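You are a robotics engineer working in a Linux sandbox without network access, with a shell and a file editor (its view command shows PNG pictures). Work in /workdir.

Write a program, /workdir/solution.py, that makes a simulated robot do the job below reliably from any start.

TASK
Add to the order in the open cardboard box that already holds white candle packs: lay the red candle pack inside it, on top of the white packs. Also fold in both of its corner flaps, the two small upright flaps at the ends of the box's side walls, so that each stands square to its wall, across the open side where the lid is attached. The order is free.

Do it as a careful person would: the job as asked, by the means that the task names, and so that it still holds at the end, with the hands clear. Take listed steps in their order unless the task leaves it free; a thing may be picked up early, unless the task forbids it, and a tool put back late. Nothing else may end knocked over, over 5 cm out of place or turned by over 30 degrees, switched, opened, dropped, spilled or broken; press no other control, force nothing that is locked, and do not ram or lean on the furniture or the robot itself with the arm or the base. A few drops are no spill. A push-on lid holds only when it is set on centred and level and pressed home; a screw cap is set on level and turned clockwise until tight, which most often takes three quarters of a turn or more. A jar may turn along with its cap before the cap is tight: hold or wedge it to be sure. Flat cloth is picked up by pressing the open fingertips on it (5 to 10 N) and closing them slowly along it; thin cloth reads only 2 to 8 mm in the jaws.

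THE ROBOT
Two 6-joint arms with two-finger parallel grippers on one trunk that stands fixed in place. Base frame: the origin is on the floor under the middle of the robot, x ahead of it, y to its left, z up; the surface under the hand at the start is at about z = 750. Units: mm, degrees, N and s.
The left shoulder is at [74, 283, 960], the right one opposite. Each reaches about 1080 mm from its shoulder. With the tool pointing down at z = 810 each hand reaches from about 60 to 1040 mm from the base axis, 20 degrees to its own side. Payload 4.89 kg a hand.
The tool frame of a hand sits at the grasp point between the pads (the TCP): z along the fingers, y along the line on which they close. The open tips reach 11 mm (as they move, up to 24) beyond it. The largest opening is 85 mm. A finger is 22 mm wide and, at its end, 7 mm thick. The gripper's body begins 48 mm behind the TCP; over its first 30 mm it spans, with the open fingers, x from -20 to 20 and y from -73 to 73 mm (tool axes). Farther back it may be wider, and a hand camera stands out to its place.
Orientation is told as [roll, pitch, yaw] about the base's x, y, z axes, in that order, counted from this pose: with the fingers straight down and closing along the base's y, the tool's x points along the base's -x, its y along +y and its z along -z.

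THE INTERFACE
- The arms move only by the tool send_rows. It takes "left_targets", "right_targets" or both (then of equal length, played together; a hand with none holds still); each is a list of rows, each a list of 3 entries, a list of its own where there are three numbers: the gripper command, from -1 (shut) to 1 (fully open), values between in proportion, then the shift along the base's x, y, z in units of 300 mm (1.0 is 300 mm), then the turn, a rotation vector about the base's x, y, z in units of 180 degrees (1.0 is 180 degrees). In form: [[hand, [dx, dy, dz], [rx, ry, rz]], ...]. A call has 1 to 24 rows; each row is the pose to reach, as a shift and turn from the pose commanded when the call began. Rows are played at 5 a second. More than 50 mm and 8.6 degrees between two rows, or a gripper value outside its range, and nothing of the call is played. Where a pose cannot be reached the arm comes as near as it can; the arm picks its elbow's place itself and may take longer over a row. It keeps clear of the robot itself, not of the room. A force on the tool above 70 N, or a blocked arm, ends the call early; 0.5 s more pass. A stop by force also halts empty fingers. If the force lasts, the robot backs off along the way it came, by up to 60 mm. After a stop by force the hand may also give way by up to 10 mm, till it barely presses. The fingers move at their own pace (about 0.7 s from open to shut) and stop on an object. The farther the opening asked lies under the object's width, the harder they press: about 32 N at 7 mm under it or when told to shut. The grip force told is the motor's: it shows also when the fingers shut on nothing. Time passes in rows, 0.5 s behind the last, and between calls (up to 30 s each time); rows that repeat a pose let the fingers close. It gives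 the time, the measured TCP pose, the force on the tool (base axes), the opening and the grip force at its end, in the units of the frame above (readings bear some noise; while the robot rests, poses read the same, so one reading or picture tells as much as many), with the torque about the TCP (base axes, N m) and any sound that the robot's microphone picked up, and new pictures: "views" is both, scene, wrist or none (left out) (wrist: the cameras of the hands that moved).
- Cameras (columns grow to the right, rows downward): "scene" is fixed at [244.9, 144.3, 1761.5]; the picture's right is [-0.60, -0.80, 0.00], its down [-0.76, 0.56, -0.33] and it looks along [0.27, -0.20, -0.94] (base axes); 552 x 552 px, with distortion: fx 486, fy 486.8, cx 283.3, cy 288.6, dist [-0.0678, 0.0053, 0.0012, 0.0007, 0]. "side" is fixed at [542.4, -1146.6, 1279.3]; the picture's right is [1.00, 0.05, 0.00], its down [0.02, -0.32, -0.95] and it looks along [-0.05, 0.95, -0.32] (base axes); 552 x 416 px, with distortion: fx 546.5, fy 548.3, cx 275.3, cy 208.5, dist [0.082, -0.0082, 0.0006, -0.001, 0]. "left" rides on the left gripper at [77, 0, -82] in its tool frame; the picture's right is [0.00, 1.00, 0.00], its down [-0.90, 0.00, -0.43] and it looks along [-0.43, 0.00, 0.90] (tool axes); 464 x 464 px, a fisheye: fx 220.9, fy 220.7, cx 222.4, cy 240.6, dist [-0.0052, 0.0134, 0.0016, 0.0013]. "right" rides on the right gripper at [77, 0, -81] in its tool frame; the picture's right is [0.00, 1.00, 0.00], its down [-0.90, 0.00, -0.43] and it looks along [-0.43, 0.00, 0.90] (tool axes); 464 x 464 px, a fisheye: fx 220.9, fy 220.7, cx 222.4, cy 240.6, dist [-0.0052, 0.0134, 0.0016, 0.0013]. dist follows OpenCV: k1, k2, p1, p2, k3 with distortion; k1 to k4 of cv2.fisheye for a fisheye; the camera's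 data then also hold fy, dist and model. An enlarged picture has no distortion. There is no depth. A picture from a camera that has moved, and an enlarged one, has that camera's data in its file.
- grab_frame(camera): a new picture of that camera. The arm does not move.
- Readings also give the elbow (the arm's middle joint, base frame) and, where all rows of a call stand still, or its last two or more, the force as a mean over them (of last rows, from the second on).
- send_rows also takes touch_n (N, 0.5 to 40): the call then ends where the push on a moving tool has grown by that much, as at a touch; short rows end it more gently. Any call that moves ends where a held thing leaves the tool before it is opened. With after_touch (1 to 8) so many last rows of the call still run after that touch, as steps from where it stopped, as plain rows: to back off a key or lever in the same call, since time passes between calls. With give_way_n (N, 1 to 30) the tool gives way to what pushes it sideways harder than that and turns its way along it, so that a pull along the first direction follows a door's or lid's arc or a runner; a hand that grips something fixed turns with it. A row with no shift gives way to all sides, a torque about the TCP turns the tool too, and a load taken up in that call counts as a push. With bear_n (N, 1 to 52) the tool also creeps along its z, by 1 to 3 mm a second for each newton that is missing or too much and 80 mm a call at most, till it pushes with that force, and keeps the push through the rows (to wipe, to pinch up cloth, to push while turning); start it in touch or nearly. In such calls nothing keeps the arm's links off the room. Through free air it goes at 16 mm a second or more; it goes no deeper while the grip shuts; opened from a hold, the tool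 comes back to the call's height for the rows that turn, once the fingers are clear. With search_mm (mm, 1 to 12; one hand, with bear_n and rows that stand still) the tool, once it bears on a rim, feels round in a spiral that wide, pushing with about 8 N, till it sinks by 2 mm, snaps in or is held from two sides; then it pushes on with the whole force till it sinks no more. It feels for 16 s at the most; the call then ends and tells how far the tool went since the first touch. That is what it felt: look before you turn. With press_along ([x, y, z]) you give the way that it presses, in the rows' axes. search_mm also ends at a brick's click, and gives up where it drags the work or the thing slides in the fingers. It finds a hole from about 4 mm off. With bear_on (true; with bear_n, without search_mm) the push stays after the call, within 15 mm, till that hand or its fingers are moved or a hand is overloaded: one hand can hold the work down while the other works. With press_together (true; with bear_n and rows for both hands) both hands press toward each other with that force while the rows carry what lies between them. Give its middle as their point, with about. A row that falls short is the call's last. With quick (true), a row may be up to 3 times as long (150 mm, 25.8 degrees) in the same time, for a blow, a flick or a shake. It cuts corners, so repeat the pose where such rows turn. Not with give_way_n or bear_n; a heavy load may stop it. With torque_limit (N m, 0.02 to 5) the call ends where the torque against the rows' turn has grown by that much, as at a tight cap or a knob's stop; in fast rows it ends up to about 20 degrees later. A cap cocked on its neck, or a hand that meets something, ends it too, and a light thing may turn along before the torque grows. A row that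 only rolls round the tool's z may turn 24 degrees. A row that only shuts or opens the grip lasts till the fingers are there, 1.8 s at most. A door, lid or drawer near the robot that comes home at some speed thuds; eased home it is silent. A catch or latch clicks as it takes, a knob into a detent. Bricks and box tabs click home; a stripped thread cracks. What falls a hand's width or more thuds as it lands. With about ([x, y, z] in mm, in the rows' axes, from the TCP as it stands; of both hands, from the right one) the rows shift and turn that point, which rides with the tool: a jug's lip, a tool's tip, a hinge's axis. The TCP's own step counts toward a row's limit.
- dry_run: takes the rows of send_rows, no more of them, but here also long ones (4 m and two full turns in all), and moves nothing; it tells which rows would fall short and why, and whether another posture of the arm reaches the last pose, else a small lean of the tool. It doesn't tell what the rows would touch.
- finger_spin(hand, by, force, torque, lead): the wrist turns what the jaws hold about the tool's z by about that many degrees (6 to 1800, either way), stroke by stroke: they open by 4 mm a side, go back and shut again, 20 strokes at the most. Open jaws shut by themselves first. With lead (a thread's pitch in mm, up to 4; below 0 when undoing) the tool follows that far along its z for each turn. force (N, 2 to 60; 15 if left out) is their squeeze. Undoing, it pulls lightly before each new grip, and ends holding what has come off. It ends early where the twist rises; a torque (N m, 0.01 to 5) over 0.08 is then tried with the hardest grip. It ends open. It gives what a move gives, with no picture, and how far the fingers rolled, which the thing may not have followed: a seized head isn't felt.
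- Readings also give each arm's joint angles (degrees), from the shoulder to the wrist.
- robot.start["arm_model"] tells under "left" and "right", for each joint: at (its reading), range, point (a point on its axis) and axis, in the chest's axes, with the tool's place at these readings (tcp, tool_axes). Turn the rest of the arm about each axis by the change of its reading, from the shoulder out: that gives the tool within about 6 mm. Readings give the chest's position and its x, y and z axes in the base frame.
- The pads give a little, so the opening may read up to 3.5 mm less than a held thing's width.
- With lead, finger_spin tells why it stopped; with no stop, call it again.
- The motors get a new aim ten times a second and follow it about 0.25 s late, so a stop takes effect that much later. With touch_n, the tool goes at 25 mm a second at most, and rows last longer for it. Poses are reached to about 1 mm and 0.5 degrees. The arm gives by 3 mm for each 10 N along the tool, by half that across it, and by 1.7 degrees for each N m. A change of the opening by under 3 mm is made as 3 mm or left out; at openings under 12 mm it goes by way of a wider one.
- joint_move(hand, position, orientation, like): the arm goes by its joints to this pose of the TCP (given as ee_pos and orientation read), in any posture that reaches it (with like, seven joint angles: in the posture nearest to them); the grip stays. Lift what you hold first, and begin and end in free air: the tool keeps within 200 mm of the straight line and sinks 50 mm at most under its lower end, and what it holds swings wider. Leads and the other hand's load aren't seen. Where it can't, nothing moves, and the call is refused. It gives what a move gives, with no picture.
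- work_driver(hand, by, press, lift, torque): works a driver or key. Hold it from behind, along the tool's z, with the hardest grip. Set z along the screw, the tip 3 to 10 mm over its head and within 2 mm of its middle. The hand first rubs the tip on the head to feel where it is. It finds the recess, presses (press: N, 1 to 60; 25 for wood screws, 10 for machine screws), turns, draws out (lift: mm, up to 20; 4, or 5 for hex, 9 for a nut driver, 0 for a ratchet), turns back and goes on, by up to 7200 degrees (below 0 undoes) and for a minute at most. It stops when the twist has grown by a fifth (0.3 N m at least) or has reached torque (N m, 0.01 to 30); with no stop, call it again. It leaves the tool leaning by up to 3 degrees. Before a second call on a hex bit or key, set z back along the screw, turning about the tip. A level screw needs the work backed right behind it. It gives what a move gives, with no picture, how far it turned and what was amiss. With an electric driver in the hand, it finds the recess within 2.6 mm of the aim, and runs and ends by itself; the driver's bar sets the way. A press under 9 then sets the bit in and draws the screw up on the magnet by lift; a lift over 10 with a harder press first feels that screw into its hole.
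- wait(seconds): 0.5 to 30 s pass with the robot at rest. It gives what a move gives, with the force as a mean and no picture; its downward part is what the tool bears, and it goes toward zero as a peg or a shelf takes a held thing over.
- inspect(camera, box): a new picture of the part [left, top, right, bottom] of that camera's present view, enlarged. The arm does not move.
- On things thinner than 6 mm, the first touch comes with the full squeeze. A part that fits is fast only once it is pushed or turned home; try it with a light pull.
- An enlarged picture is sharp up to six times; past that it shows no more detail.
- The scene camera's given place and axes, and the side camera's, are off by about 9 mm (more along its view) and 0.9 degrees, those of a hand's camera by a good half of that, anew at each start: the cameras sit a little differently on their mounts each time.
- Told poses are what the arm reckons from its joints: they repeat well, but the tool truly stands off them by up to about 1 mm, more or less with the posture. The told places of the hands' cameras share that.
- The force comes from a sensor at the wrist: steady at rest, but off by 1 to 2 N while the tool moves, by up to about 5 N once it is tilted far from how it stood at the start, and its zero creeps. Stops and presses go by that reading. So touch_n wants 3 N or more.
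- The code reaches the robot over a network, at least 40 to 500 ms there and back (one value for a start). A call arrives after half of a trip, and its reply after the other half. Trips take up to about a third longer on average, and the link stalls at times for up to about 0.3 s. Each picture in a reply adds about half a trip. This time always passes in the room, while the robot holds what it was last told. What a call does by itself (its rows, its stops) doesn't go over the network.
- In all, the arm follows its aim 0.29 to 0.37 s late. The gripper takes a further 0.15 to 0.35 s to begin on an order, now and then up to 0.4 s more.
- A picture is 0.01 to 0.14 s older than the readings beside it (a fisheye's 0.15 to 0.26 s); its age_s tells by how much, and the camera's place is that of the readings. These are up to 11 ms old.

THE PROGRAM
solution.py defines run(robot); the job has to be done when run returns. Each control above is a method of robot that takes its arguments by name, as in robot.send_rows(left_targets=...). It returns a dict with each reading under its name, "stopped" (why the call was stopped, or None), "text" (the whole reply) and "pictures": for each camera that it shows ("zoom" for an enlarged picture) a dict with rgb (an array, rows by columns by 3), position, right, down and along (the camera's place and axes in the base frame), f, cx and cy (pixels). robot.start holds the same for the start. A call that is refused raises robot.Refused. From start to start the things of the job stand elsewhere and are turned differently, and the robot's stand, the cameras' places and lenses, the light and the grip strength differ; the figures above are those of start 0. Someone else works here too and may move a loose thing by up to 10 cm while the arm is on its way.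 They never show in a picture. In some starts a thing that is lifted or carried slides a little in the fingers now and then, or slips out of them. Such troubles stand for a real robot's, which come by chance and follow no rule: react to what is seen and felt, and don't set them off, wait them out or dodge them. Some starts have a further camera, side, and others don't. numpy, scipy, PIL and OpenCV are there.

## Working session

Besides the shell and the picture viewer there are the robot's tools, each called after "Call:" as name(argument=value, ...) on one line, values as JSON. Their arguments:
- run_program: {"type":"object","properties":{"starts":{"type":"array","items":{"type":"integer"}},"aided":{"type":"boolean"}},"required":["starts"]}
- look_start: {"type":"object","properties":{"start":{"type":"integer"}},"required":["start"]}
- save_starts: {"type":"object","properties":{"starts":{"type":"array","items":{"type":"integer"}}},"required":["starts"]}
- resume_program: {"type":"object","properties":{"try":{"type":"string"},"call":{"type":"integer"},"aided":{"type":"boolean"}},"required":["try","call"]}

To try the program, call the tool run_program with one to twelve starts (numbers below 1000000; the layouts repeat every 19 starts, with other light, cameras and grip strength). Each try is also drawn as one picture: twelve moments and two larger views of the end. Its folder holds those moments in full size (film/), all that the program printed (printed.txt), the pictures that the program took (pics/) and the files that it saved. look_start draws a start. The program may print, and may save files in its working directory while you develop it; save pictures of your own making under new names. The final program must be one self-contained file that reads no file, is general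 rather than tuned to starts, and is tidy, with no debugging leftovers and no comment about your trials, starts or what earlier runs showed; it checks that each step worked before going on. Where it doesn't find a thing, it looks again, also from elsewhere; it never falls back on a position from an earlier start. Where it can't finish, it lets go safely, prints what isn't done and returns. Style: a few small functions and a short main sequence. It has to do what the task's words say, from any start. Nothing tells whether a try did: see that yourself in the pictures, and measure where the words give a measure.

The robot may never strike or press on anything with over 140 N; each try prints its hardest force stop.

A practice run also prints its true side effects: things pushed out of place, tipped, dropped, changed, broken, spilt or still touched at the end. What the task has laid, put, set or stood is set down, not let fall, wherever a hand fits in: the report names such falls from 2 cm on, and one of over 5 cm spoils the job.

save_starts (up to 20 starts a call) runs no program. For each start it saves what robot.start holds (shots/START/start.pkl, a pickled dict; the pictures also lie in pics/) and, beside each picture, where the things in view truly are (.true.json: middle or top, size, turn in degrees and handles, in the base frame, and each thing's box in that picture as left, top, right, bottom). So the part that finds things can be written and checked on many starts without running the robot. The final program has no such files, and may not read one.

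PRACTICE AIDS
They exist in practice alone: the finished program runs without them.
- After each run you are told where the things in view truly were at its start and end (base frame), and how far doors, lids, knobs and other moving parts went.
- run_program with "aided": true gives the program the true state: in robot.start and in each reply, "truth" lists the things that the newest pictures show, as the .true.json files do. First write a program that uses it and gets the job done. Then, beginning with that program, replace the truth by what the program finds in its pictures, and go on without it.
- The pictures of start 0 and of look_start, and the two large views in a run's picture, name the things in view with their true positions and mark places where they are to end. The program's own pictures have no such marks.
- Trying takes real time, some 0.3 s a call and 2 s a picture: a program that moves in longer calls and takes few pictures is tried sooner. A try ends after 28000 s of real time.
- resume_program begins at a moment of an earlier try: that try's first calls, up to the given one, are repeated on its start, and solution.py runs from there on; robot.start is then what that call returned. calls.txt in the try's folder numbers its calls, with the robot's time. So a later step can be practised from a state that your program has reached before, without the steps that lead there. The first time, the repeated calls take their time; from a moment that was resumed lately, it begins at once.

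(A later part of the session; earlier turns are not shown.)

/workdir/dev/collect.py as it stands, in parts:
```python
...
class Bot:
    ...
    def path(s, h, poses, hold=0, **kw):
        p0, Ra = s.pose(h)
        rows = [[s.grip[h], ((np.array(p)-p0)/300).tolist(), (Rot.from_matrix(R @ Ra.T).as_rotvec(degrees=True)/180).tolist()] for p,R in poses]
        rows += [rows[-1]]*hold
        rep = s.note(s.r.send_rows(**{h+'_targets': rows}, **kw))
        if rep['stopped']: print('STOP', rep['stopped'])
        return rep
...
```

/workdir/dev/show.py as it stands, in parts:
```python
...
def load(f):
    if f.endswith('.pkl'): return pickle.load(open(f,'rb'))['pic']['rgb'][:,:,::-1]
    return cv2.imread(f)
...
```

Call:
run_program(starts=[1,2,12,14], aided=true)

```text
start 1: the program ran to its end; ended at 81 s after 60 calls; force stops 0; side effects: none; picture: runs/005_start1/film.png
truly, at the start (base frame, mm): candle pack middle [520.0, -203.0, 758.0], turned 137.0 degrees; inside of the open box top [800.0, 221.0, 752.0], turned 4.0 degrees; open box right corner flap middle [872.0, 330.0, 786.0], turned to 42.0 degrees (shut 90.0, open 0.0); open box left corner flap middle [708.0, 324.0, 786.0], turned to 30.0 degrees (shut 90.0, open 0.0); candle pack middle [500.0, 50.0, 758.0], turned -90.0 degrees; top blank left front corner flap middle [734.0, -205.0, 757.0], turned to 0.0 degrees (shut 90.0, open 0.0); third blank left front corner flap middle [730.0, -206.0, 755.0], turned to 0.0 degrees (shut 90.0, open 0.0); second blank left front corner flap middle [730.0, -203.0, 753.0], turned to 0.0 degrees (shut 90.0, open 0.0); bottom blank left front corner flap middle [726.0, -206.0, 751.0], turned to 0.0 degrees (shut 90.0, open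 0.0); open box left side flap middle [654.0, 442.0, 755.0], turned to 7.0 degrees (shut 90.0, open 0.0); top blank locking flap middle [657.0, -343.0, 757.0], turned to -0.0 degrees (shut 90.0, open 0.0); second blank locking flap middle [653.0, -341.0, 753.0], turned to -0.0 degrees (shut 90.0, open 0.0); third blank locking flap middle [655.0, -345.0, 755.0], turned to -0.0 degrees (shut 90.0, open 0.0); bottom blank locking flap middle [651.0, -345.0, 751.0], turned to -0.0 degrees (shut 90.0, open 0.0); top blank rim fold middle [693.0, -343.0, 757.0], turned to -0.0 degrees (shut 90.0, open 0.0); bottom blank rim fold middle [687.0, -344.0, 751.0], turned to -0.0 degrees (shut 90.0, open 0.0)
truly, at the end (base frame, mm): candle pack middle [800.0, 221.0, 777.0], turned 94.0 degrees; inside of the open box top [800.0, 221.0, 752.0], turned 4.0 degrees; open box right corner flap middle [863.0, 304.0, 786.0], turned to 89.2 degrees (shut 90.0, open 0.0); open box left corner flap middle [727.0, 296.0, 786.0], turned to 89.4 degrees (shut 90.0, open 0.0); open cardboard box middle [800.0, 218.0, 785.0], turned 4.0 degrees; candle pack middle [844.0, 186.0, 760.0], turned 4.0 degrees; candle pack middle [746.0, 179.0, 760.0], turned 6.0 degrees; candle pack middle [848.0, 264.0, 760.0], turned 4.0 degrees; candle pack middle [745.0, 258.0, 760.0], turned 5.0 degrees; open box back wall middle [793.0, 338.0, 751.0], turned to 0.0 degrees (shut 90.0, open 0.0); candle pack middle [924.0, 2.0, 791.0], turned -91.0 degrees; candle pack middle [925.0, -1.0, 775.0], turned -92.0 degrees; candle pack middle [926.0, -5.0, 758.0], turned -89.0 degrees; label card middle [1009.0, 97.0, 751.0], turned -86.0 degrees; label card middle [1010.0, 95.0, 752.0], turned -84.0 degrees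; label card middle [1013.0, 89.0, 758.0], turned -84.0 degrees
truly, parts that move: open box right corner flap turns from 90 (shut) to 0 (open) degrees: 42 at the start, 42 to 89.2 on the way, 89.2 at the end; open box left corner flap turns from 90 (shut) to 0 (open) degrees: 30 at the start, 30 to 89.4 on the way, 89.4 at the end; top blank left front corner flap turns from 90 (shut) to 0 (open) degrees: 0 at the start, 0 to 0 on the way, 0 at the end; third blank left front corner flap turns from 90 (shut) to 0 (open) degrees: 0 at the start, 0 to 0 on the way, 0 at the end; second blank left front corner flap turns from 90 (shut) to 0 (open) degrees: 0 at the start, 0 to 0 on the way, 0 at the end; bottom blank left front corner flap turns from 90 (shut) to 0 (open) degrees: 0 at the start, 0 to 0 on the way, 0 at the end; open box left side flap turns from 90 (shut) to 0 (open) degrees: 7 at the start, 6.8 to 7 on the way, 6.8 at the end; top blank locking flap turns from 90 (shut) to 0 (open) degrees: -0 at the start, -0 to -0 on the way, -0 at the end
[569.6, -156.3, 767.8] [0.0, 0.3, -0.5]
grip 75.1 21.2 [-0.2, 0.6, -0.1] [569.5, -156.4, 767.9]
lift 75.1 21.2 [-0.1, 0.7, -1.2]
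[568.0, -155.0, 845.0] 138.0 0
over 75.1 20.7 [0.3, 0.2, -1.1]
[800.0, 222.0, 846.0] 94.0 1
STOP stopped in row 9 (left hand): the force on the tool changed by as much as was asked; the commanded pose now lies on the row's line, as far along as the tool got
down [799.8, 220.9, 786.6] [-0.1, 0.3, 0.6] 75.1
[799.0, 221.0, 777.0] 94.0 0
84 84.0 83.0
90 89.4 89.2

start 2: the program ran to its end; ended at 77 s after 60 calls; force stops 0; side effects: candle pack was let fall 4 cm into its place; picture: runs/005_start2/film.png
truly, at the start (base frame, mm): candle pack middle [657.0, -147.0, 758.0], turned 107.0 degrees; inside of the open box top [799.0, 37.0, 752.0], turned 2.0 degrees; open box right corner flap middle [874.0, 144.0, 786.0], turned to 42.0 degrees (shut 90.0, open 0.0); open box left corner flap middle [710.0, 143.0, 786.0], turned to 30.0 degrees (shut 90.0, open 0.0); open box left side flap middle [659.0, 261.0, 755.0], turned to 7.0 degrees (shut 90.0, open 0.0); open box tuck flap middle [786.0, 381.0, 759.0], turned to 14.0 degrees (shut 90.0, open 0.0); open box lid middle [790.0, 269.0, 751.0], turned to -0.0 degrees (shut 90.0, open 0.0); candle pack middle [550.0, 0.0, 758.0], turned -90.0 degrees; open box back wall middle [795.0, 154.0, 751.0], turned to 0.0 degrees (shut 90.0, open 0.0); third blank left front corner flap middle [780.0, -256.0, 755.0], turned to 0.0 degrees (shut 90.0, open 0.0); top blank left front corner flap middle [784.0, -255.0, 757.0], turned to 0.0 degrees (shut 90.0, open 0.0); bottom blank left front corner flap middle [776.0, -256.0, 751.0], turned to 0.0 degrees (shut 90.0, open 0.0); second blank left front corner flap middle [780.0, -253.0, 753.0], turned to 0.0 degrees (shut 90.0, open 0.0); top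 blank locking flap middle [707.0, -393.0, 757.0], turned to -0.0 degrees (shut 90.0, open 0.0); second blank locking flap middle [703.0, -391.0, 753.0], turned to -0.0 degrees (shut 90.0, open 0.0); candle pack middle [744.0, 78.0, 760.0], turned 2.0 degrees
truly, at the end (base frame, mm): candle pack middle [656.0, -147.0, 758.0], turned 107.0 degrees; inside of the open box top [799.0, 37.0, 752.0], turned 2.0 degrees; open box right corner flap middle [864.0, 118.0, 786.0], turned to 90.4 degrees (shut 90.0, open 0.0); open box left corner flap middle [728.0, 113.0, 786.0], turned to 90.2 degrees (shut 90.0, open 0.0); open cardboard box middle [799.0, 34.0, 785.0], turned 2.0 degrees; candle pack middle [842.0, 0.0, 760.0], turned 2.0 degrees; candle pack middle [744.0, -3.0, 760.0], turned 4.0 degrees; candle pack middle [745.0, 75.0, 760.0], turned 2.0 degrees; candle pack middle [849.0, 79.0, 760.0], turned 2.0 degrees; candle pack middle [974.0, -48.0, 791.0], turned -91.0 degrees; open box back wall middle [795.0, 154.0, 751.0], turned to 0.0 degrees (shut 90.0, open 0.0); candle pack middle [975.0, -51.0, 775.0], turned -92.0 degrees; candle pack middle [976.0, -55.0, 758.0], turned -89.0 degrees; clear wrapper middle [927.0, -162.0, 751.0], its own corners [[858.0, -109.0, 753.0], [852.0, -208.0, 752.0], [1002.0, -216.0, 750.0], [1007.0, -116.0, 750.0]], 100% lying open; candle pack middle [1069.0, -67.0, 825.0], turned -89.0 degrees; candle pack middle [1068.0, -64.0, 808.0], turned -90.0 degrees
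truly, parts that move: open box right corner flap turns from 90 (shut) to 0 (open) degrees: 42 at the start, 42 to 90.4 on the way, 90.4 at the end; open box left corner flap turns from 90 (shut) to 0 (open) degrees: 30 at the start, 30 to 90.2 on the way, 90.2 at the end; open box left side flap turns from 90 (shut) to 0 (open) degrees: 7 at the start, 6.8 to 7 on the way, 6.8 at the end; open box tuck flap turns from 90 (shut) to 0 (open) degrees: 14 at the start, 14 to 14.2 on the way, 14.2 at the end; open box lid turns from 90 (shut) to 0 (open) degrees: -0 at the start, -0 to -0 on the way, -0 at the end; open box back wall turns from 90 (shut) to 0 (open) degrees: 0 at the start, 0 to 0 on the way, 0 at the end; third blank left front corner flap turns from 90 (shut) to 0 (open) degrees: 0 at the start, 0 to 0 on the way, 0 at the end; top blank left front corner flap turns from 90 (shut) to 0 (open) degrees: 0 at the start, 0 to 0 on the way, 0 at the end
[656.6, -147.9, 767.0] [-0.1, 0.1, -0.1]
grip 75.2 17.1 [-0.4, -0.3, 0.0] [656.7, -147.9, 767.2]
STOP stopped in row 4 (left hand): the held thing left the tool; the commanded pose is now the measured one
lift 69.6 0.0 [0.1, -0.1, -0.7]
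[656.0, -147.0, 758.0] 107.0 0
over 70.4 0.2 [-0.2, -0.4, 0.0]
[656.0, -147.0, 758.0] 107.0 0
STOP stopped in row 10 (left hand): the force on the tool changed by as much as was asked; the commanded pose now lies on the row's line, as far along as the tool got
down [799.3, 37.1, 785.0] [0.3, 0.1, 1.7] 70.4
[656.0, -147.0, 758.0] 107.0 0
84 83.9 84.7
90 90.2 90.4

start 12: the program ran to its end; ended at 89 s after 60 calls; force stops 0; side effects: none; picture: runs/005_start12/film.png
truly, at the start (base frame, mm): candle pack middle [441.0, -98.0, 758.0], turned -130.0 degrees; inside of the open box top [814.0, 183.0, 752.0], turned 18.0 degrees; open box right corner flap middle [858.0, 307.0, 786.0], turned to 42.0 degrees (shut 90.0, open 0.0); open box left corner flap middle [700.0, 261.0, 786.0], turned to 30.0 degrees (shut 90.0, open 0.0); candle pack middle [550.0, 0.0, 758.0], turned -90.0 degrees; open box left side flap middle [618.0, 361.0, 755.0], turned to 7.0 degrees (shut 90.0, open 0.0); candle pack middle [773.0, 130.0, 760.0], turned 20.0 degrees; candle pack middle [751.0, 208.0, 760.0], turned 18.0 degrees; open cardboard box middle [815.0, 180.0, 785.0], turned 18.0 degrees; open box lid middle [743.0, 404.0, 751.0], turned to -0.0 degrees (shut 90.0, open 0.0); second blank left front corner flap middle [780.0, -253.0, 753.0], turned to 0.0 degrees (shut 90.0, open 0.0); third blank left front corner flap middle [780.0, -256.0, 755.0], turned to 0.0 degrees (shut 90.0, open 0.0); bottom blank left front corner flap middle [776.0, -256.0, 751.0], turned to 0.0 degrees (shut 90.0, open 0.0); top blank left front corner flap middle [784.0, -255.0, 757.0], turned to 0.0 degrees (shut 90.0, open 0.0); open box tuck flap middle [709.0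, 510.0, 759.0], turned to 14.0 degrees (shut 90.0, open 0.0); open box back wall middle [778.0, 294.0, 751.0], turned to 0.0 degrees (shut 90.0, open 0.0)
truly, at the end (base frame, mm): candle pack middle [815.0, 181.0, 777.0], turned -71.0 degrees; inside of the open box top [814.0, 183.0, 752.0], turned 18.0 degrees; open box right corner flap middle [855.0, 279.0, 786.0], turned to 89.6 degrees (shut 90.0, open 0.0); open box left corner flap middle [726.0, 237.0, 786.0], turned to 90.4 degrees (shut 90.0, open 0.0); open cardboard box middle [815.0, 180.0, 785.0], turned 18.0 degrees; candle pack middle [866.0, 160.0, 760.0], turned 18.0 degrees; candle pack middle [773.0, 129.0, 760.0], turned 20.0 degrees; candle pack middle [850.0, 237.0, 760.0], turned 18.0 degrees; candle pack middle [752.0, 204.0, 760.0], turned 19.0 degrees; open box back wall middle [778.0, 294.0, 751.0], turned to 0.0 degrees (shut 90.0, open 0.0); candle pack middle [974.0, -48.0, 791.0], turned -91.0 degrees; candle pack middle [975.0, -51.0, 775.0], turned -92.0 degrees; candle pack middle [976.0, -55.0, 758.0], turned -89.0 degrees; label card middle [1059.0, 48.0, 751.0], turned -86.0 degrees; label card middle [1060.0, 45.0, 752.0], turned -84.0 degrees; label card middle [1063.0, 39.0, 758.0], turned -84.0 degrees
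truly, parts that move: open box right corner flap turns from 90 (shut) to 0 (open) degrees: 42 at the start, 42 to 89.6 on the way, 89.6 at the end; open box left corner flap turns from 90 (shut) to 0 (open) degrees: 30 at the start, 30 to 90.4 on the way, 90.4 at the end; open box left side flap turns from 90 (shut) to 0 (open) degrees: 7 at the start, 6.8 to 7 on the way, 6.8 at the end; open box lid turns from 90 (shut) to 0 (open) degrees: -0 at the start, -0 to -0 on the way, -0 at the end; second blank left front corner flap turns from 90 (shut) to 0 (open) degrees: 0 at the start, 0 to 0 on the way, 0 at the end; third blank left front corner flap turns from 90 (shut) to 0 (open) degrees: 0 at the start, 0 to 0 on the way, 0 at the end; bottom blank left front corner flap turns from 90 (shut) to 0 (open) degrees: 0 at the start, 0 to 0 on the way, 0 at the end; top blank left front corner flap turns from 90 (shut) to 0 (open) degrees: 0 at the start, 0 to 0 on the way, 0 at the end
[441.4, -97.6, 766.5] [-0.3, 0.0, 0.6]
grip 75.1 18.9 [-0.4, 0.2, 0.6] [441.5, -97.6, 766.7]
lift 75.1 19.0 [0.1, 0.2, -0.8]
[440.0, -98.0, 847.0] -130.0 0
over 75.1 19.2 [-0.7, -0.3, -0.3]
[815.0, 182.0, 846.0] -72.0 0
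STOP stopped in row 10 (left hand): the force on the tool changed by as much as was asked; the commanded pose now lies on the row's line, as far along as the tool got
down [814.1, 182.5, 785.7] [-0.4, 0.3, 1.5] 75.1
[814.0, 182.0, 777.0] -72.0 0
84 84.6 84.3
90 90.4 89.6

start 14: the program ran to its end; ended at 83 s after 60 calls; force stops 0; side effects: none; picture: runs/005_start14/film.png
truly, at the start (base frame, mm): candle pack middle [364.0, -131.0, 758.0], turned -49.0 degrees; inside of the open box top [719.0, 67.0, 752.0], turned 0.0 degrees; open box right corner flap middle [798.0, 172.0, 786.0], turned to 42.0 degrees (shut 90.0, open 0.0); open box left corner flap middle [634.0, 176.0, 786.0], turned to 30.0 degrees (shut 90.0, open 0.0); candle pack middle [450.0, 0.0, 758.0], turned -90.0 degrees; candle pack middle [663.0, 29.0, 760.0], turned 2.0 degrees; open cardboard box middle [719.0, 64.0, 785.0], turned 0.0 degrees; top blank left front corner flap middle [684.0, -255.0, 757.0], turned to 0.0 degrees (shut 90.0, open 0.0); third blank left front corner flap middle [680.0, -256.0, 755.0], turned to 0.0 degrees (shut 90.0, open 0.0); second blank left front corner flap middle [680.0, -253.0, 753.0], turned to 0.0 degrees (shut 90.0, open 0.0); bottom blank left front corner flap middle [676.0, -256.0, 751.0], turned to 0.0 degrees (shut 90.0, open 0.0); open box left side flap middle [587.0, 296.0, 755.0], turned to 7.0 degrees (shut 90.0, open 0.0); candle pack middle [666.0, 110.0, 760.0], turned 0.0 degrees; candle pack middle [761.0, 29.0, 760.0], turned 0.0 degrees; open box lid middle [719.0, 299.0, 751.0], turned to -0.0 degrees (shut 90.0, open 0.0); open box tuck flap middle [719.0, 411.0, 759.0], turned to 14.0 degrees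 (shut 90.0, open 0.0)
truly, at the end (base frame, mm): candle pack middle [719.0, 66.0, 777.0], turned -89.0 degrees; inside of the open box top [719.0, 67.0, 752.0], turned 0.0 degrees; open box right corner flap middle [787.0, 146.0, 786.0], turned to 89.4 degrees (shut 90.0, open 0.0); open box left corner flap middle [651.0, 146.0, 786.0], turned to 89.9 degrees (shut 90.0, open 0.0); open cardboard box middle [719.0, 64.0, 785.0], turned 0.0 degrees; candle pack middle [761.0, 29.0, 760.0], turned 0.0 degrees; candle pack middle [663.0, 29.0, 760.0], turned 2.0 degrees; candle pack middle [770.0, 107.0, 760.0], turned 0.0 degrees; candle pack middle [666.0, 107.0, 760.0], turned 1.0 degrees; candle pack middle [874.0, -48.0, 791.0], turned -91.0 degrees; candle pack middle [875.0, -51.0, 775.0], turned -92.0 degrees; open box back wall middle [719.0, 184.0, 751.0], turned to 0.0 degrees (shut 90.0, open 0.0); candle pack middle [876.0, -55.0, 758.0], turned -89.0 degrees; clear wrapper middle [827.0, -162.0, 751.0], its own corners [[758.0, -109.0, 753.0], [752.0, -208.0, 752.0], [902.0, -216.0, 750.0], [907.0, -116.0, 750.0]], 100% lying open; candle pack middle [969.0, -67.0, 825.0], turned -89.0 degrees; candle pack middle [968.0, -64.0, 808.0], turned -90.0 degrees
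truly, parts that move: open box right corner flap turns from 90 (shut) to 0 (open) degrees: 42 at the start, 42 to 89.4 on the way, 89.4 at the end; open box left corner flap turns from 90 (shut) to 0 (open) degrees: 30 at the start, 30 to 89.9 on the way, 89.9 at the end; top blank left front corner flap turns from 90 (shut) to 0 (open) degrees: 0 at the start, 0 to 0 on the way, 0 at the end; third blank left front corner flap turns from 90 (shut) to 0 (open) degrees: 0 at the start, 0 to 0 on the way, 0 at the end; second blank left front corner flap turns from 90 (shut) to 0 (open) degrees: 0 at the start, 0 to 0 on the way, 0 at the end; bottom blank left front corner flap turns from 90 (shut) to 0 (open) degrees: 0 at the start, 0 to 0 on the way, 0 at the end; open box left side flap turns from 90 (shut) to 0 (open) degrees: 7 at the start, 6.8 to 7 on the way, 6.8 at the end; open box lid turns from 90 (shut) to 0 (open) degrees: -0 at the start, -0 to -0 on the way, -0 at the end
[364.0, -130.9, 767.2] [-0.1, -0.6, 0.1]
grip 75.3 20.4 [0.4, -0.5, 0.3] [363.9, -130.9, 767.4]
lift 75.3 20.5 [-0.1, -0.3, -0.7]
[364.0, -131.0, 846.0] -49.0 0
over 75.3 20.9 [-0.2, -0.3, -0.7]
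[719.0, 67.0, 846.0] -89.0 0
STOP stopped in row 8 (left hand): the force on the tool changed by as much as was asked; the commanded pose now lies on the row's line, as far along as the tool got
down [719.0, 67.0, 786.2] [0.3, -0.4, 0.4] 75.3
[719.0, 67.0, 777.0] -90.0 0
84 84.0 84.1
90 89.9 89.4
```

```bash
cd /workdir; cat > dev/vis.py <<'E'
import numpy as np
import cv2
from scipy.ndimage import map_coordinates
from scipy.optimize import least_squares
from scipy.spatial.transform import Rotation

TABLE = 750.0
UP = np.array([0.0, 0.0, 1.0])
BOX_HALF, BOX_FRONT, BOX_HIGH = 103.5, -87.5, 70.0
HINGE_X, HINGE_Y, FLAP_LONG = 102.5, 79.0, 70.0
PACK_WIDE, PACK_HIGH = 75.0, 17.0

def turn(yaw, pitch=0.0, roll=0.0):
    return Rotation.from_euler("xyz", [roll, pitch, yaw], degrees=True).as_matrix()

def placed(pose, points):
    return np.asarray(points, float) @ turn(*pose[3:]).T + pose[:3]

def project(pic, points):
    q = (points - pic["position"]) @ np.array([pic["right"], pic["down"], pic["along"]]).T
    mount = pic.get("mount", np.zeros(6))
    x, y, z = np.moveaxis(q + mount[:3] + np.cross(np.radians(mount[3:]), q), -1, 0)
    k = pic.get("dist", np.zeros(5))
    if pic.get("model") == "fisheye":
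        r = np.hypot(x, y) + 1e-9
        t = np.arctan2(r, z)
        s = t * (1 + k[0] * t**2 + k[1] * t**4 + k[2] * t**6 + k[3] * t**8) / r
        u, v = x * s, y * s
    else:
        x, y = np.clip([x, y] / np.maximum(z, 1.0), -1.2, 1.2)
        r2 = x * x + y * y
        s = 1 + k[0] * r2 + k[1] * r2**2 + k[4] * r2**3
        u = x * s + 2 * k[2] * x * y + k[3] * (r2 + 2 * x * x)
        v = y * s + 2 * k[3] * x * y + k[2] * (r2 + 2 * y * y)
    return np.stack([pic["cx"] + pic["f"] * u, pic["cy"] + pic.get("fy", pic["f"]) * v], -1)

def sample(image, pixels):
    return map_coordinates(image, [pixels[..., 1], pixels[..., 0]], order=1, mode="nearest")

def prepared(pic, mount=np.zeros(6)):
    rgb = cv2.GaussianBlur(pic["rgb"].astype(np.float32), (0, 0), 0.7)
    r, g, b = np.moveaxis(rgb, -1, 0)
    return dict(pic, mount=mount, grey=(r + g + b) / 3, card=r - b, red=r - 2 * g + b)

def line(a, b, outward, count):
    return np.linspace(a, b, count), np.tile(np.array(outward, float), (count, 1))

def joined(parts):
    return tuple(np.vstack(column) for column in zip(*parts))

def box_outline():
    parts = []
    for s in (-1, 1):
        parts.append(line((s * BOX_HALF, -68, BOX_HIGH), (s * BOX_HALF, 72, BOX_HIGH), (s, 0, 0), 30))
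        parts.append(line((s * 20, BOX_FRONT, BOX_HIGH), (s * 90, BOX_FRONT, BOX_HIGH), (0, -1, 0), 15))
    return joined(parts)

def find_edges(pic, colour, points, outward, reach):
    at = project(pic, points)
    along = project(pic, points + np.cross(UP, outward)) - at
    normal = along[:, ::-1] * [1, -1] / np.linalg.norm(along, axis=1, keepdims=True)
    normal *= np.sign(np.sum(normal * (project(pic, points + outward) - at), 1, keepdims=True))
    steps = np.arange(-reach - 1, reach + 1.01, 0.25)
    profile = sample(pic[colour], at[:, None] + steps[:, None] * normal[:, None])
    drop = profile[:, :-8] - profile[:, 8:]
    found = at + steps[4:-4][drop.argmax(1), None] * normal
    return found, normal, drop.max(1) > 8

def fit(outline, colour, pics, pose, freedom, mount_freedom=np.zeros(6), reaches=(14, 8, 4, 3)):
    start = np.r_[pose, pics[0]["mount"]]
    spread = np.r_[freedom, mount_freedom]
    free = spread > 0
    def state(v):
        s = start.copy(); s[free] += v * spread[free]
        return s[:6], [dict(pic, mount=s[6:]) for pic in pics]
    def misses(v, edges):
        pose, views = state(v)
        points = placed(pose, outline[0])
        return np.concatenate([np.where(seen, np.sum((project(pic, points) - found) * normal, 1), 99.0)
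                               for pic, (found, normal, seen) in zip(views, edges)])
    v = np.zeros(free.sum())
    for reach in reaches:
        pose, views = state(v)
        edges = [find_edges(pic, colour, placed(pose, outline[0]), outline[1] @ turn(*pose[3:]).T, reach) for pic in views]
        soft = reach / 3
        v = least_squares(lambda v: np.r_[soft * np.arctan(misses(v, edges) / soft), v], v).x
    pose, views = state(v)
    m = misses(v, edges)
    return pose, views[0]["mount"], np.mean(np.abs(m) < 1.2), m
E
cat > dev/t1.py <<'E'
import sys,pickle; sys.path.insert(0,'dev')
from vis import *
np.set_printoptions(precision=2,suppress=True,linewidth=200)
def L(f): return pickle.load(open(f,'rb'))
ims=[]
for s in (1,2,12,14):
    ds=[L(f'runs/005_start{s}/box0{n}.pkl') for n in 'BDAE']
    t=[t for d in ds for t in d['truth'] if t['name'].startswith('inside')][0]
    true=np.array([*t['top'][:2],750,t['yaw'],0,0.])
    pics=[prepared(d['pic']) for d in ds]
    for sel in ([0,1,2,3],[0,1,2],[0,1]):
      for zf in (0,10):
        pose,mount,q,m=fit(box_outline(),'card',[pics[i] for i in sel],true,[50,50,zf,10,0,0],[6,6,10,.6,.6,.6],(20,14,8,4,3))
        print(s,sel,(pose-true)[:4],mount,round(q,2),round(np.std(m[abs(m)<1.2]),2))
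        if len(sel)==4 and zf==0:
            row=[]
            for p in pics:
                im=cv2.resize(p['rgb'][:,:,::-1],None,fx=2,fy=2,interpolation=cv2.INTER_CUBIC)
                for u,v in project(dict(p,mount=mount),placed(pose,box_outline()[0])): cv2.circle(im,(int(2*u+1),int(2*v+1)),1,(255,0,0),-1)
                row.append(im[200:700,220:680])
            ims.append(np.hstack(row))
cv2.imwrite('dev/v.png',np.vstack(ims[:2]))
E
python3 dev/t1.py
```

```text
1 [0, 1, 2, 3] [ 0.9  -0.03  0.   -0.56] [-3.56 -0.08 -5.35 -0.41 -0.21  0.41] 0.92 0.36
1 [0, 1, 2, 3] [ 0.92 -0.09  1.18 -0.54] [-3.42 -0.87 -4.32 -0.49 -0.23  0.41] 0.94 0.36
1 [0, 1, 2] [ 0.9  -0.03  0.   -0.71] [-3.99 -0.59 -5.55 -0.55 -0.08  0.32] 1.0 0.37
1 [0, 1, 2] [ 0.89 -0.03  0.89 -0.71] [-3.97 -0.95 -4.74 -0.55 -0.08  0.31] 1.0 0.37
1 [0, 1] [ 0.79  0.07  0.   -1.  ] [-4.4   0.19 -5.66 -0.39  0.06  0.07] 1.0 0.38
1 [0, 1] [ 0.8   0.07  2.32 -1.  ] [-4.52 -0.78 -3.56 -0.39  0.08  0.08] 1.0 0.37
2 [0, 1, 2, 3] [0.83 0.83 0.   0.3 ] [-1.78 -1.83 -7.09 -0.14  0.3   0.38] 0.94 0.3
2 [0, 1, 2, 3] [0.82 0.82 0.2  0.29] [-1.88 -1.97 -6.92 -0.15  0.33  0.37] 0.94 0.3
2 [0, 1, 2] [0.87 0.84 0.   0.61] [-2.04 -1.98 -7.18 -0.18  0.28  0.65] 1.0 0.28
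2 [0, 1, 2] [0.87 0.83 1.66 0.61] [-2.02 -2.72 -5.68 -0.19  0.28  0.65] 1.0 0.28
2 [0, 1] [0.75 0.89 0.   0.19] [-2.66 -1.33 -7.24 -0.05  0.49  0.26] 1.0 0.23
2 [0, 1] [0.75 0.89 2.17 0.18] [-2.59 -2.24 -5.27 -0.04  0.48  0.26] 1.0 0.23
12 [0, 1, 2, 3] [ 0.39  0.44  0.   -0.19] [-1.27 -2.04 -6.35 -0.75 -0.56  0.11] 0.94 0.31
12 [0, 1, 2, 3] [ 0.39  0.48 -0.63 -0.19] [-1.29 -1.7  -6.91 -0.73 -0.55  0.12] 0.94 0.31
12 [0, 1, 2] [ 0.37  0.5   0.   -0.2 ] [-0.94 -2.02 -6.39 -0.75 -0.62  0.08] 1.0 0.32
12 [0, 1, 2] [ 0.36  0.5   2.62 -0.19] [-0.97 -3.1  -4.01 -0.75 -0.62  0.09] 1.0 0.31
12 [0, 1] [ 0.26  0.49  0.   -0.49] [-1.16 -1.   -6.49 -0.54 -0.51 -0.23] 1.0 0.27
12 [0, 1] [ 0.27  0.48  2.   -0.5 ] [-1.09 -1.89 -4.69 -0.56 -0.53 -0.24] 1.0 0.27
14 [0, 1, 2, 3] [-0.18 -0.08  0.    0.09] [-2.02  0.01 18.06 -0.32 -0.09 -0.52] 0.94 0.27
14 [0, 1, 2, 3] [-0.17 -0.06 -0.27  0.09] [-2.07  0.21 17.83 -0.3  -0.08 -0.51] 0.94 0.27
14 [0, 1, 2] [-0.16 -0.02  0.    0.14] [-1.82  0.01 17.95 -0.33 -0.15 -0.47] 0.99 0.26
14 [0, 1, 2] [-0.18 -0.05 -7.01  0.14] [-1.82  2.98 11.61 -0.33 -0.14 -0.46] 0.99 0.26
14 [0, 1] [-0.05 -0.03  0.    0.55] [-1.76 -0.23 18.01 -0.37 -0.23 -0.09] 0.98 0.23
14 [0, 1] [-0.06 -0.08 -7.21  0.55] [-1.68  2.72 11.49 -0.4  -0.24 -0.09] 0.98 0.23
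```

View /workdir/dev/v.png

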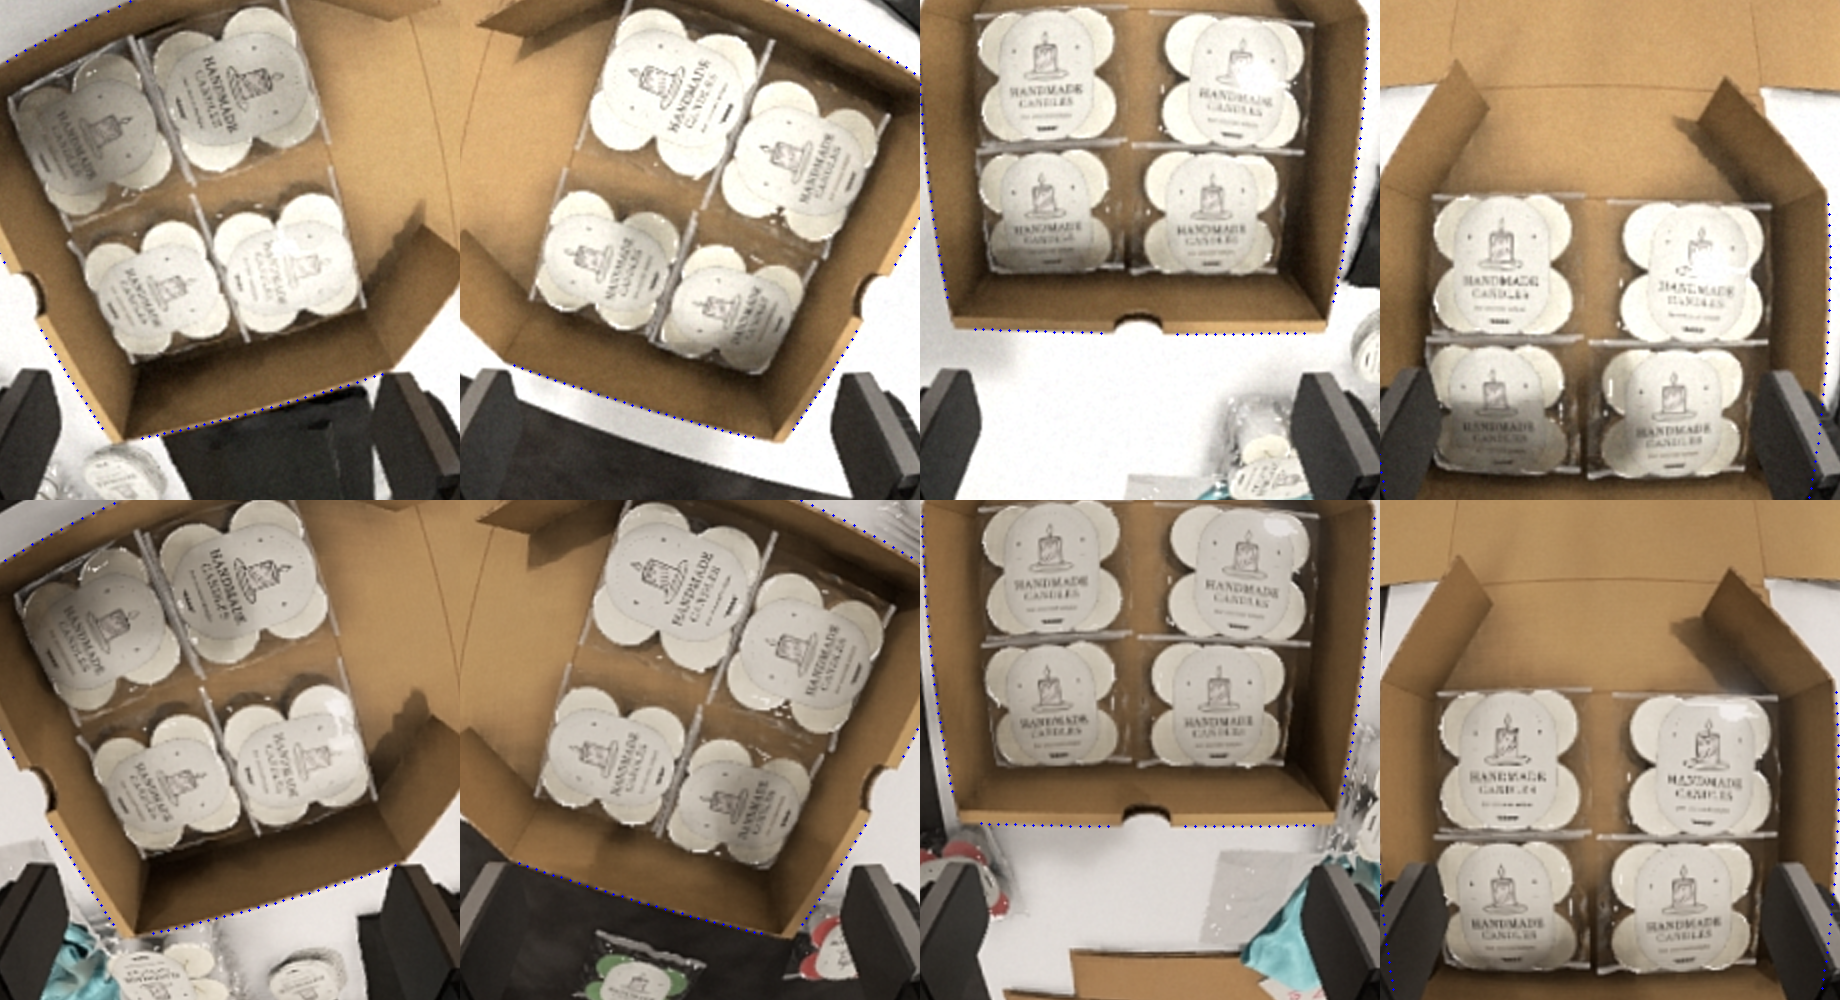

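```bash
cd /workdir; cat > dev/t2.py <<'E'
import sys,pickle; sys.path.insert(0,'dev')
from vis import *
np.set_printoptions(precision=2,suppress=True,linewidth=200)
def L(f): return pickle.load(open(f,'rb'))
def calib(s):
    ds=[L(f'runs/005_start{s}/box0{n}.pkl') for n in 'BDAE']
    t=[t for d in ds for t in d['truth'] if t['name'].startswith('inside')][0]
    true=np.array([*t['top'][:2],750,t['yaw'],0,0.])
    return fit(box_outline(),'card',[prepared(d['pic']) for d in ds],true,[50,50,0,10,0,0],[6,6,15,.6,.6,.6],(20,14,8,4,3))[:2]
def pack_outline(cx=21,cy=19.8,r=17,z=15,lw=27,ll=37.2,lz=17,lx=0,ly=0,lr=0):
    a=np.linspace(0,2*np.pi,48,endpoint=False); ring=np.c_[np.cos(a),np.sin(a),0*a]
    C=np.array([[sx*cx,sy*cy,z] for sx in(-1,1) for sy in (-1,1)])
    P=(C[:,None]+r*ring).reshape(-1,3); N=np.tile(ring,(4,1))
    a=np.linspace(0,2*np.pi,72,endpoint=False)+np.pi/72; ring=np.c_[np.cos(a),np.sin(a),0*a]
    Q=(lw*ring+np.c_[0*a,np.sign(ring[:,1])*(ll-lw),0*a])@turn(lr).T+[lx,ly,lz]
    return P,N,Q,-ring
if __name__=='__main__':
    P,N,Q,M=pack_outline()
    keepP=np.hypot(P[:,0],np.maximum(abs(P[:,1])-10.2,0))>27+3
    keepQ=np.hypot(abs(Q[:,0])-21,abs(Q[:,1])-19.8)<17-3
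    def outl(*a):
        P,N,Q,M=pack_outline(*a); return np.vstack([P[keepP],Q[keepQ]]),np.vstack([N[keepP],M[keepQ]])
    ims=[]
    for s in (1,2,12,14):
        box,mount=calib(s)
        ds=[L(f'runs/005_start{s}/pack{n}.pkl') for n in '012']
        t=ds[2]['truth'][0]; true=np.array([*t['centre'][:2],750,t['yaw'],0,0.])
        pics=[prepared(d['pic'],mount) for d in ds]
        for p,d in zip(pics,ds):
            pose,_,q,m=fit(outl(),'red',[p],true,[20,20,20,20,0,0],reaches=(6,4,3))
            print(s,d['truth'][0]['centre'],(pose-true)[:4],round(q,2),round(np.std(m[abs(m)<1.2]),2))
        pose=true
        x0=np.array([21,19.8,17,15,27,37.2,17,0,0,0,0,0,0.])
        x=x0.copy()
        for it in range(3):
            def pts(x): 
                o=outl(*x[:10]); ps=true+[x[10],x[11],0,x[12],0,0]; return placed(ps,o[0]),o[1]@turn(ps[3]).T
            E=[find_edges(p,'red',*pts(x),4) for p in pics[1:]]
            f=lambda x: np.r_[np.concatenate([np.arctan(np.sum((project(p,pts(x)[0])-e[0])*e[1],1)) for p,e in zip(pics[1:],E)]),(x-x0)*[.1,.1,.1,1,.1,.1,1,.1,.1,.1,.1,.1,.1]]
            x=least_squares(f,x).x
        print('   dims',x)
        p=pics[1]
        g=np.arange(-55,55,.25); X,Y=np.meshgrid(g,-g); uv=project(p,placed(pose,np.stack([X,Y,X*0+16],-1))).astype(np.float32)
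        im=cv2.remap(p['rgb'][:,:,::-1],uv[...,0],uv[...,1],cv2.INTER_CUBIC)
        for q in outl()[0]: cv2.circle(im,(int((q[0]+55)*4),int((55-q[1])*4)),1,(255,0,0),-1)
        ims.append(im)
    cv2.imwrite('dev/v.png',np.hstack(ims))
E
python3 dev/t2.py
```

```text
1 [520.0, -203.0, 758.0] [-3.41  1.5   4.42 -2.07] 0.05 0.41
1 [564.0, -160.0, 758.0] [-12.63 -11.34   0.05   3.1 ] 0.46 0.55
1 [569.0, -156.0, 758.0] [ 0.32  0.31  0.83 -0.25] 0.84 0.56
   dims [19.98 18.92 17.97 15.84 27.35 37.98 17.17  0.1   0.11 -0.28  0.59  0.29  0.  ]
2 [657.0, -147.0, 758.0] [ 1.28  0.53 -0.41  0.41] 0.96 0.43
2 [657.0, -147.0, 758.0] [0.53 0.22 0.44 0.57] 0.92 0.53
2 [657.0, -147.0, 758.0] [ 0.84 -0.04  0.64  0.28] 0.87 0.62
   dims [19.53 18.72 17.94 16.63 26.99 37.55 17.95  0.09 -0.09 -0.42  0.65  0.47  0.49]
12 [441.0, -98.0, 758.0] [-0.79  0.53  0.43 -0.04] 0.93 0.49
12 [441.0, -98.0, 758.0] [0.26 0.57 1.3  0.25] 0.89 0.49
12 [441.0, -98.0, 758.0] [0.28 0.27 0.77 0.1 ] 0.83 0.55
   dims [19.87 18.86 18.12 15.55 27.34 37.89 17.05 -0.25 -0.13 -0.33 -0.03 -0.11  0.33]
14 [364.0, -131.0, 758.0] [-0.61  0.03  1.22  0.67] 1.0 0.45
14 [364.0, -131.0, 758.0] [-0.42 -0.16  1.48  0.96] 0.91 0.55
14 [364.0, -131.0, 758.0] [-0.28 -0.15  0.96  0.72] 0.87 0.56
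   dims [20.36 18.91 17.9  15.   27.34 38.16 16.77 -0.35  0.03 -0.41  0.33 -0.89  0.94]
```

View /workdir/dev/v.png

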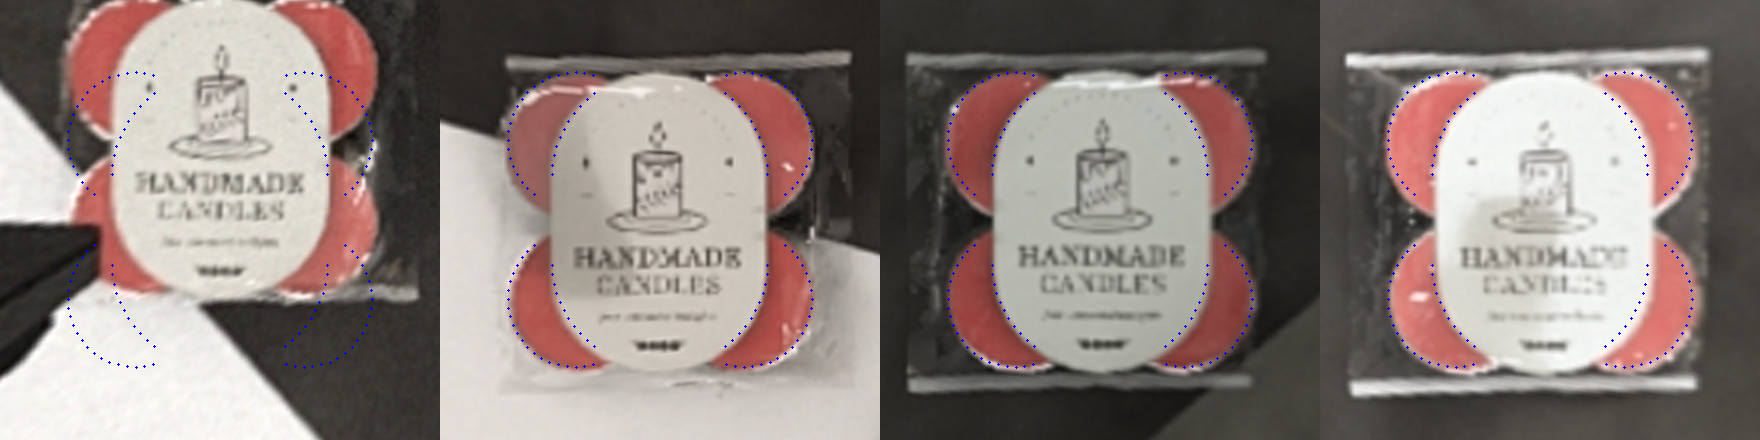

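Call:
save_starts(starts=[19,20,21,22,23,24,25,26,27,28,29,30,31,32,33,34,35,36,37,38])

```text
shots/19: start.pkl, pics/000_scene.true.json, pics/000_right.true.json, pics/000_left.true.json, pics/000_side.true.json
shots/20: start.pkl, pics/000_scene.true.json, pics/000_right.true.json, pics/000_left.true.json, pics/000_side.true.json
shots/21: start.pkl, pics/000_scene.true.json, pics/000_right.true.json, pics/000_left.true.json, pics/000_side.true.json
shots/22: start.pkl, pics/000_scene.true.json, pics/000_right.true.json, pics/000_left.true.json, pics/000_side.true.json
shots/23: start.pkl, pics/000_scene.true.json, pics/000_right.true.json, pics/000_left.true.json, pics/000_side.true.json
shots/24: start.pkl, pics/000_scene.true.json, pics/000_right.true.json, pics/000_left.true.json, pics/000_side.true.json
shots/25: start.pkl, pics/000_scene.true.json, pics/000_right.true.json, pics/000_left.true.json, pics/000_side.true.json
shots/26: start.pkl, pics/000_scene.true.json, pics/000_right.true.json, pics/000_left.true.json, pics/000_side.true.json
shots/27: start.pkl, pics/000_scene.true.json, pics/000_right.true.json, pics/000_left.true.json, pics/000_side.true.json
shots/28: start.pkl, pics/000_scene.true.json, pics/000_right.true.json, pics/000_left.true.json, pics/000_side.true.json
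shots/29: start.pkl, pics/000_scene.true.json, pics/000_right.true.json, pics/000_left.true.json, pics/000_side.true.json
shots/30: start.pkl, pics/000_scene.true.json, pics/000_right.true.json, pics/000_left.true.json, pics/000_side.true.json
shots/31: start.pkl, pics/000_scene.true.json, pics/000_right.true.json, pics/000_left.true.json, pics/000_side.true.json
shots/32: start.pkl, pics/000_scene.true.json, pics/000_right.true.json, pics/000_left.true.json, pics/000_side.true.json
shots/33: start.pkl, pics/000_scene.true.json, pics/000_right.true.json, pics/000_left.true.json, pics/000_side.true.json
shots/34: start.pkl, pics/000_scene.true.json, pics/000_right.true.json, pics/000_left.true.json, pics/000_side.true.json
shots/35: start.pkl, pics/000_scene.true.json, pics/000_right.true.json, pics/000_left.true.json, pics/000_side.true.json
shots/36: start.pkl, pics/000_scene.true.json, pics/000_right.true.json, pics/000_left.true.json, pics/000_side.true.json
shots/37: start.pkl, pics/000_scene.true.json, pics/000_right.true.json, pics/000_left.true.json, pics/000_side.true.json
shots/38: start.pkl, pics/000_scene.true.json, pics/000_right.true.json, pics/000_left.true.json, pics/000_side.true.json
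```

Call:
save_starts(starts=[39,40,41,42,43,44,45,46,47,48,49,50,51,52,53,54,55,56,57,58])

```text
shots/39: start.pkl, pics/000_scene.true.json, pics/000_right.true.json, pics/000_left.true.json, pics/000_side.true.json
shots/40: start.pkl, pics/000_scene.true.json, pics/000_right.true.json, pics/000_left.true.json, pics/000_side.true.json
shots/41: start.pkl, pics/000_scene.true.json, pics/000_right.true.json, pics/000_left.true.json, pics/000_side.true.json
shots/42: start.pkl, pics/000_scene.true.json, pics/000_right.true.json, pics/000_left.true.json, pics/000_side.true.json
shots/43: start.pkl, pics/000_scene.true.json, pics/000_right.true.json, pics/000_left.true.json, pics/000_side.true.json
shots/44: start.pkl, pics/000_scene.true.json, pics/000_right.true.json, pics/000_left.true.json, pics/000_side.true.json
shots/45: start.pkl, pics/000_scene.true.json, pics/000_right.true.json, pics/000_left.true.json, pics/000_side.true.json
shots/46: start.pkl, pics/000_scene.true.json, pics/000_right.true.json, pics/000_left.true.json, pics/000_side.true.json
shots/47: start.pkl, pics/000_scene.true.json, pics/000_right.true.json, pics/000_left.true.json, pics/000_side.true.json
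shots/48: start.pkl, pics/000_scene.true.json, pics/000_right.true.json, pics/000_left.true.json, pics/000_side.true.json
shots/49: start.pkl, pics/000_scene.true.json, pics/000_right.true.json, pics/000_left.true.json, pics/000_side.true.json
shots/50: start.pkl, pics/000_scene.true.json, pics/000_right.true.json, pics/000_left.true.json, pics/000_side.true.json
shots/51: start.pkl, pics/000_scene.true.json, pics/000_right.true.json, pics/000_left.true.json, pics/000_side.true.json
shots/52: start.pkl, pics/000_scene.true.json, pics/000_right.true.json, pics/000_left.true.json, pics/000_side.true.json
shots/53: start.pkl, pics/000_scene.true.json, pics/000_right.true.json, pics/000_left.true.json, pics/000_side.true.json
shots/54: start.pkl, pics/000_scene.true.json, pics/000_right.true.json, pics/000_left.true.json, pics/000_side.true.json
shots/55: start.pkl, pics/000_scene.true.json, pics/000_right.true.json, pics/000_left.true.json, pics/000_side.true.json
shots/56: start.pkl, pics/000_scene.true.json, pics/000_right.true.json, pics/000_left.true.json, pics/000_side.true.json
shots/57: start.pkl, pics/000_scene.true.json, pics/000_right.true.json, pics/000_left.true.json, pics/000_side.true.json
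shots/58: start.pkl, pics/000_scene.true.json, pics/000_right.true.json, pics/000_left.true.json, pics/000_side.true.json
```

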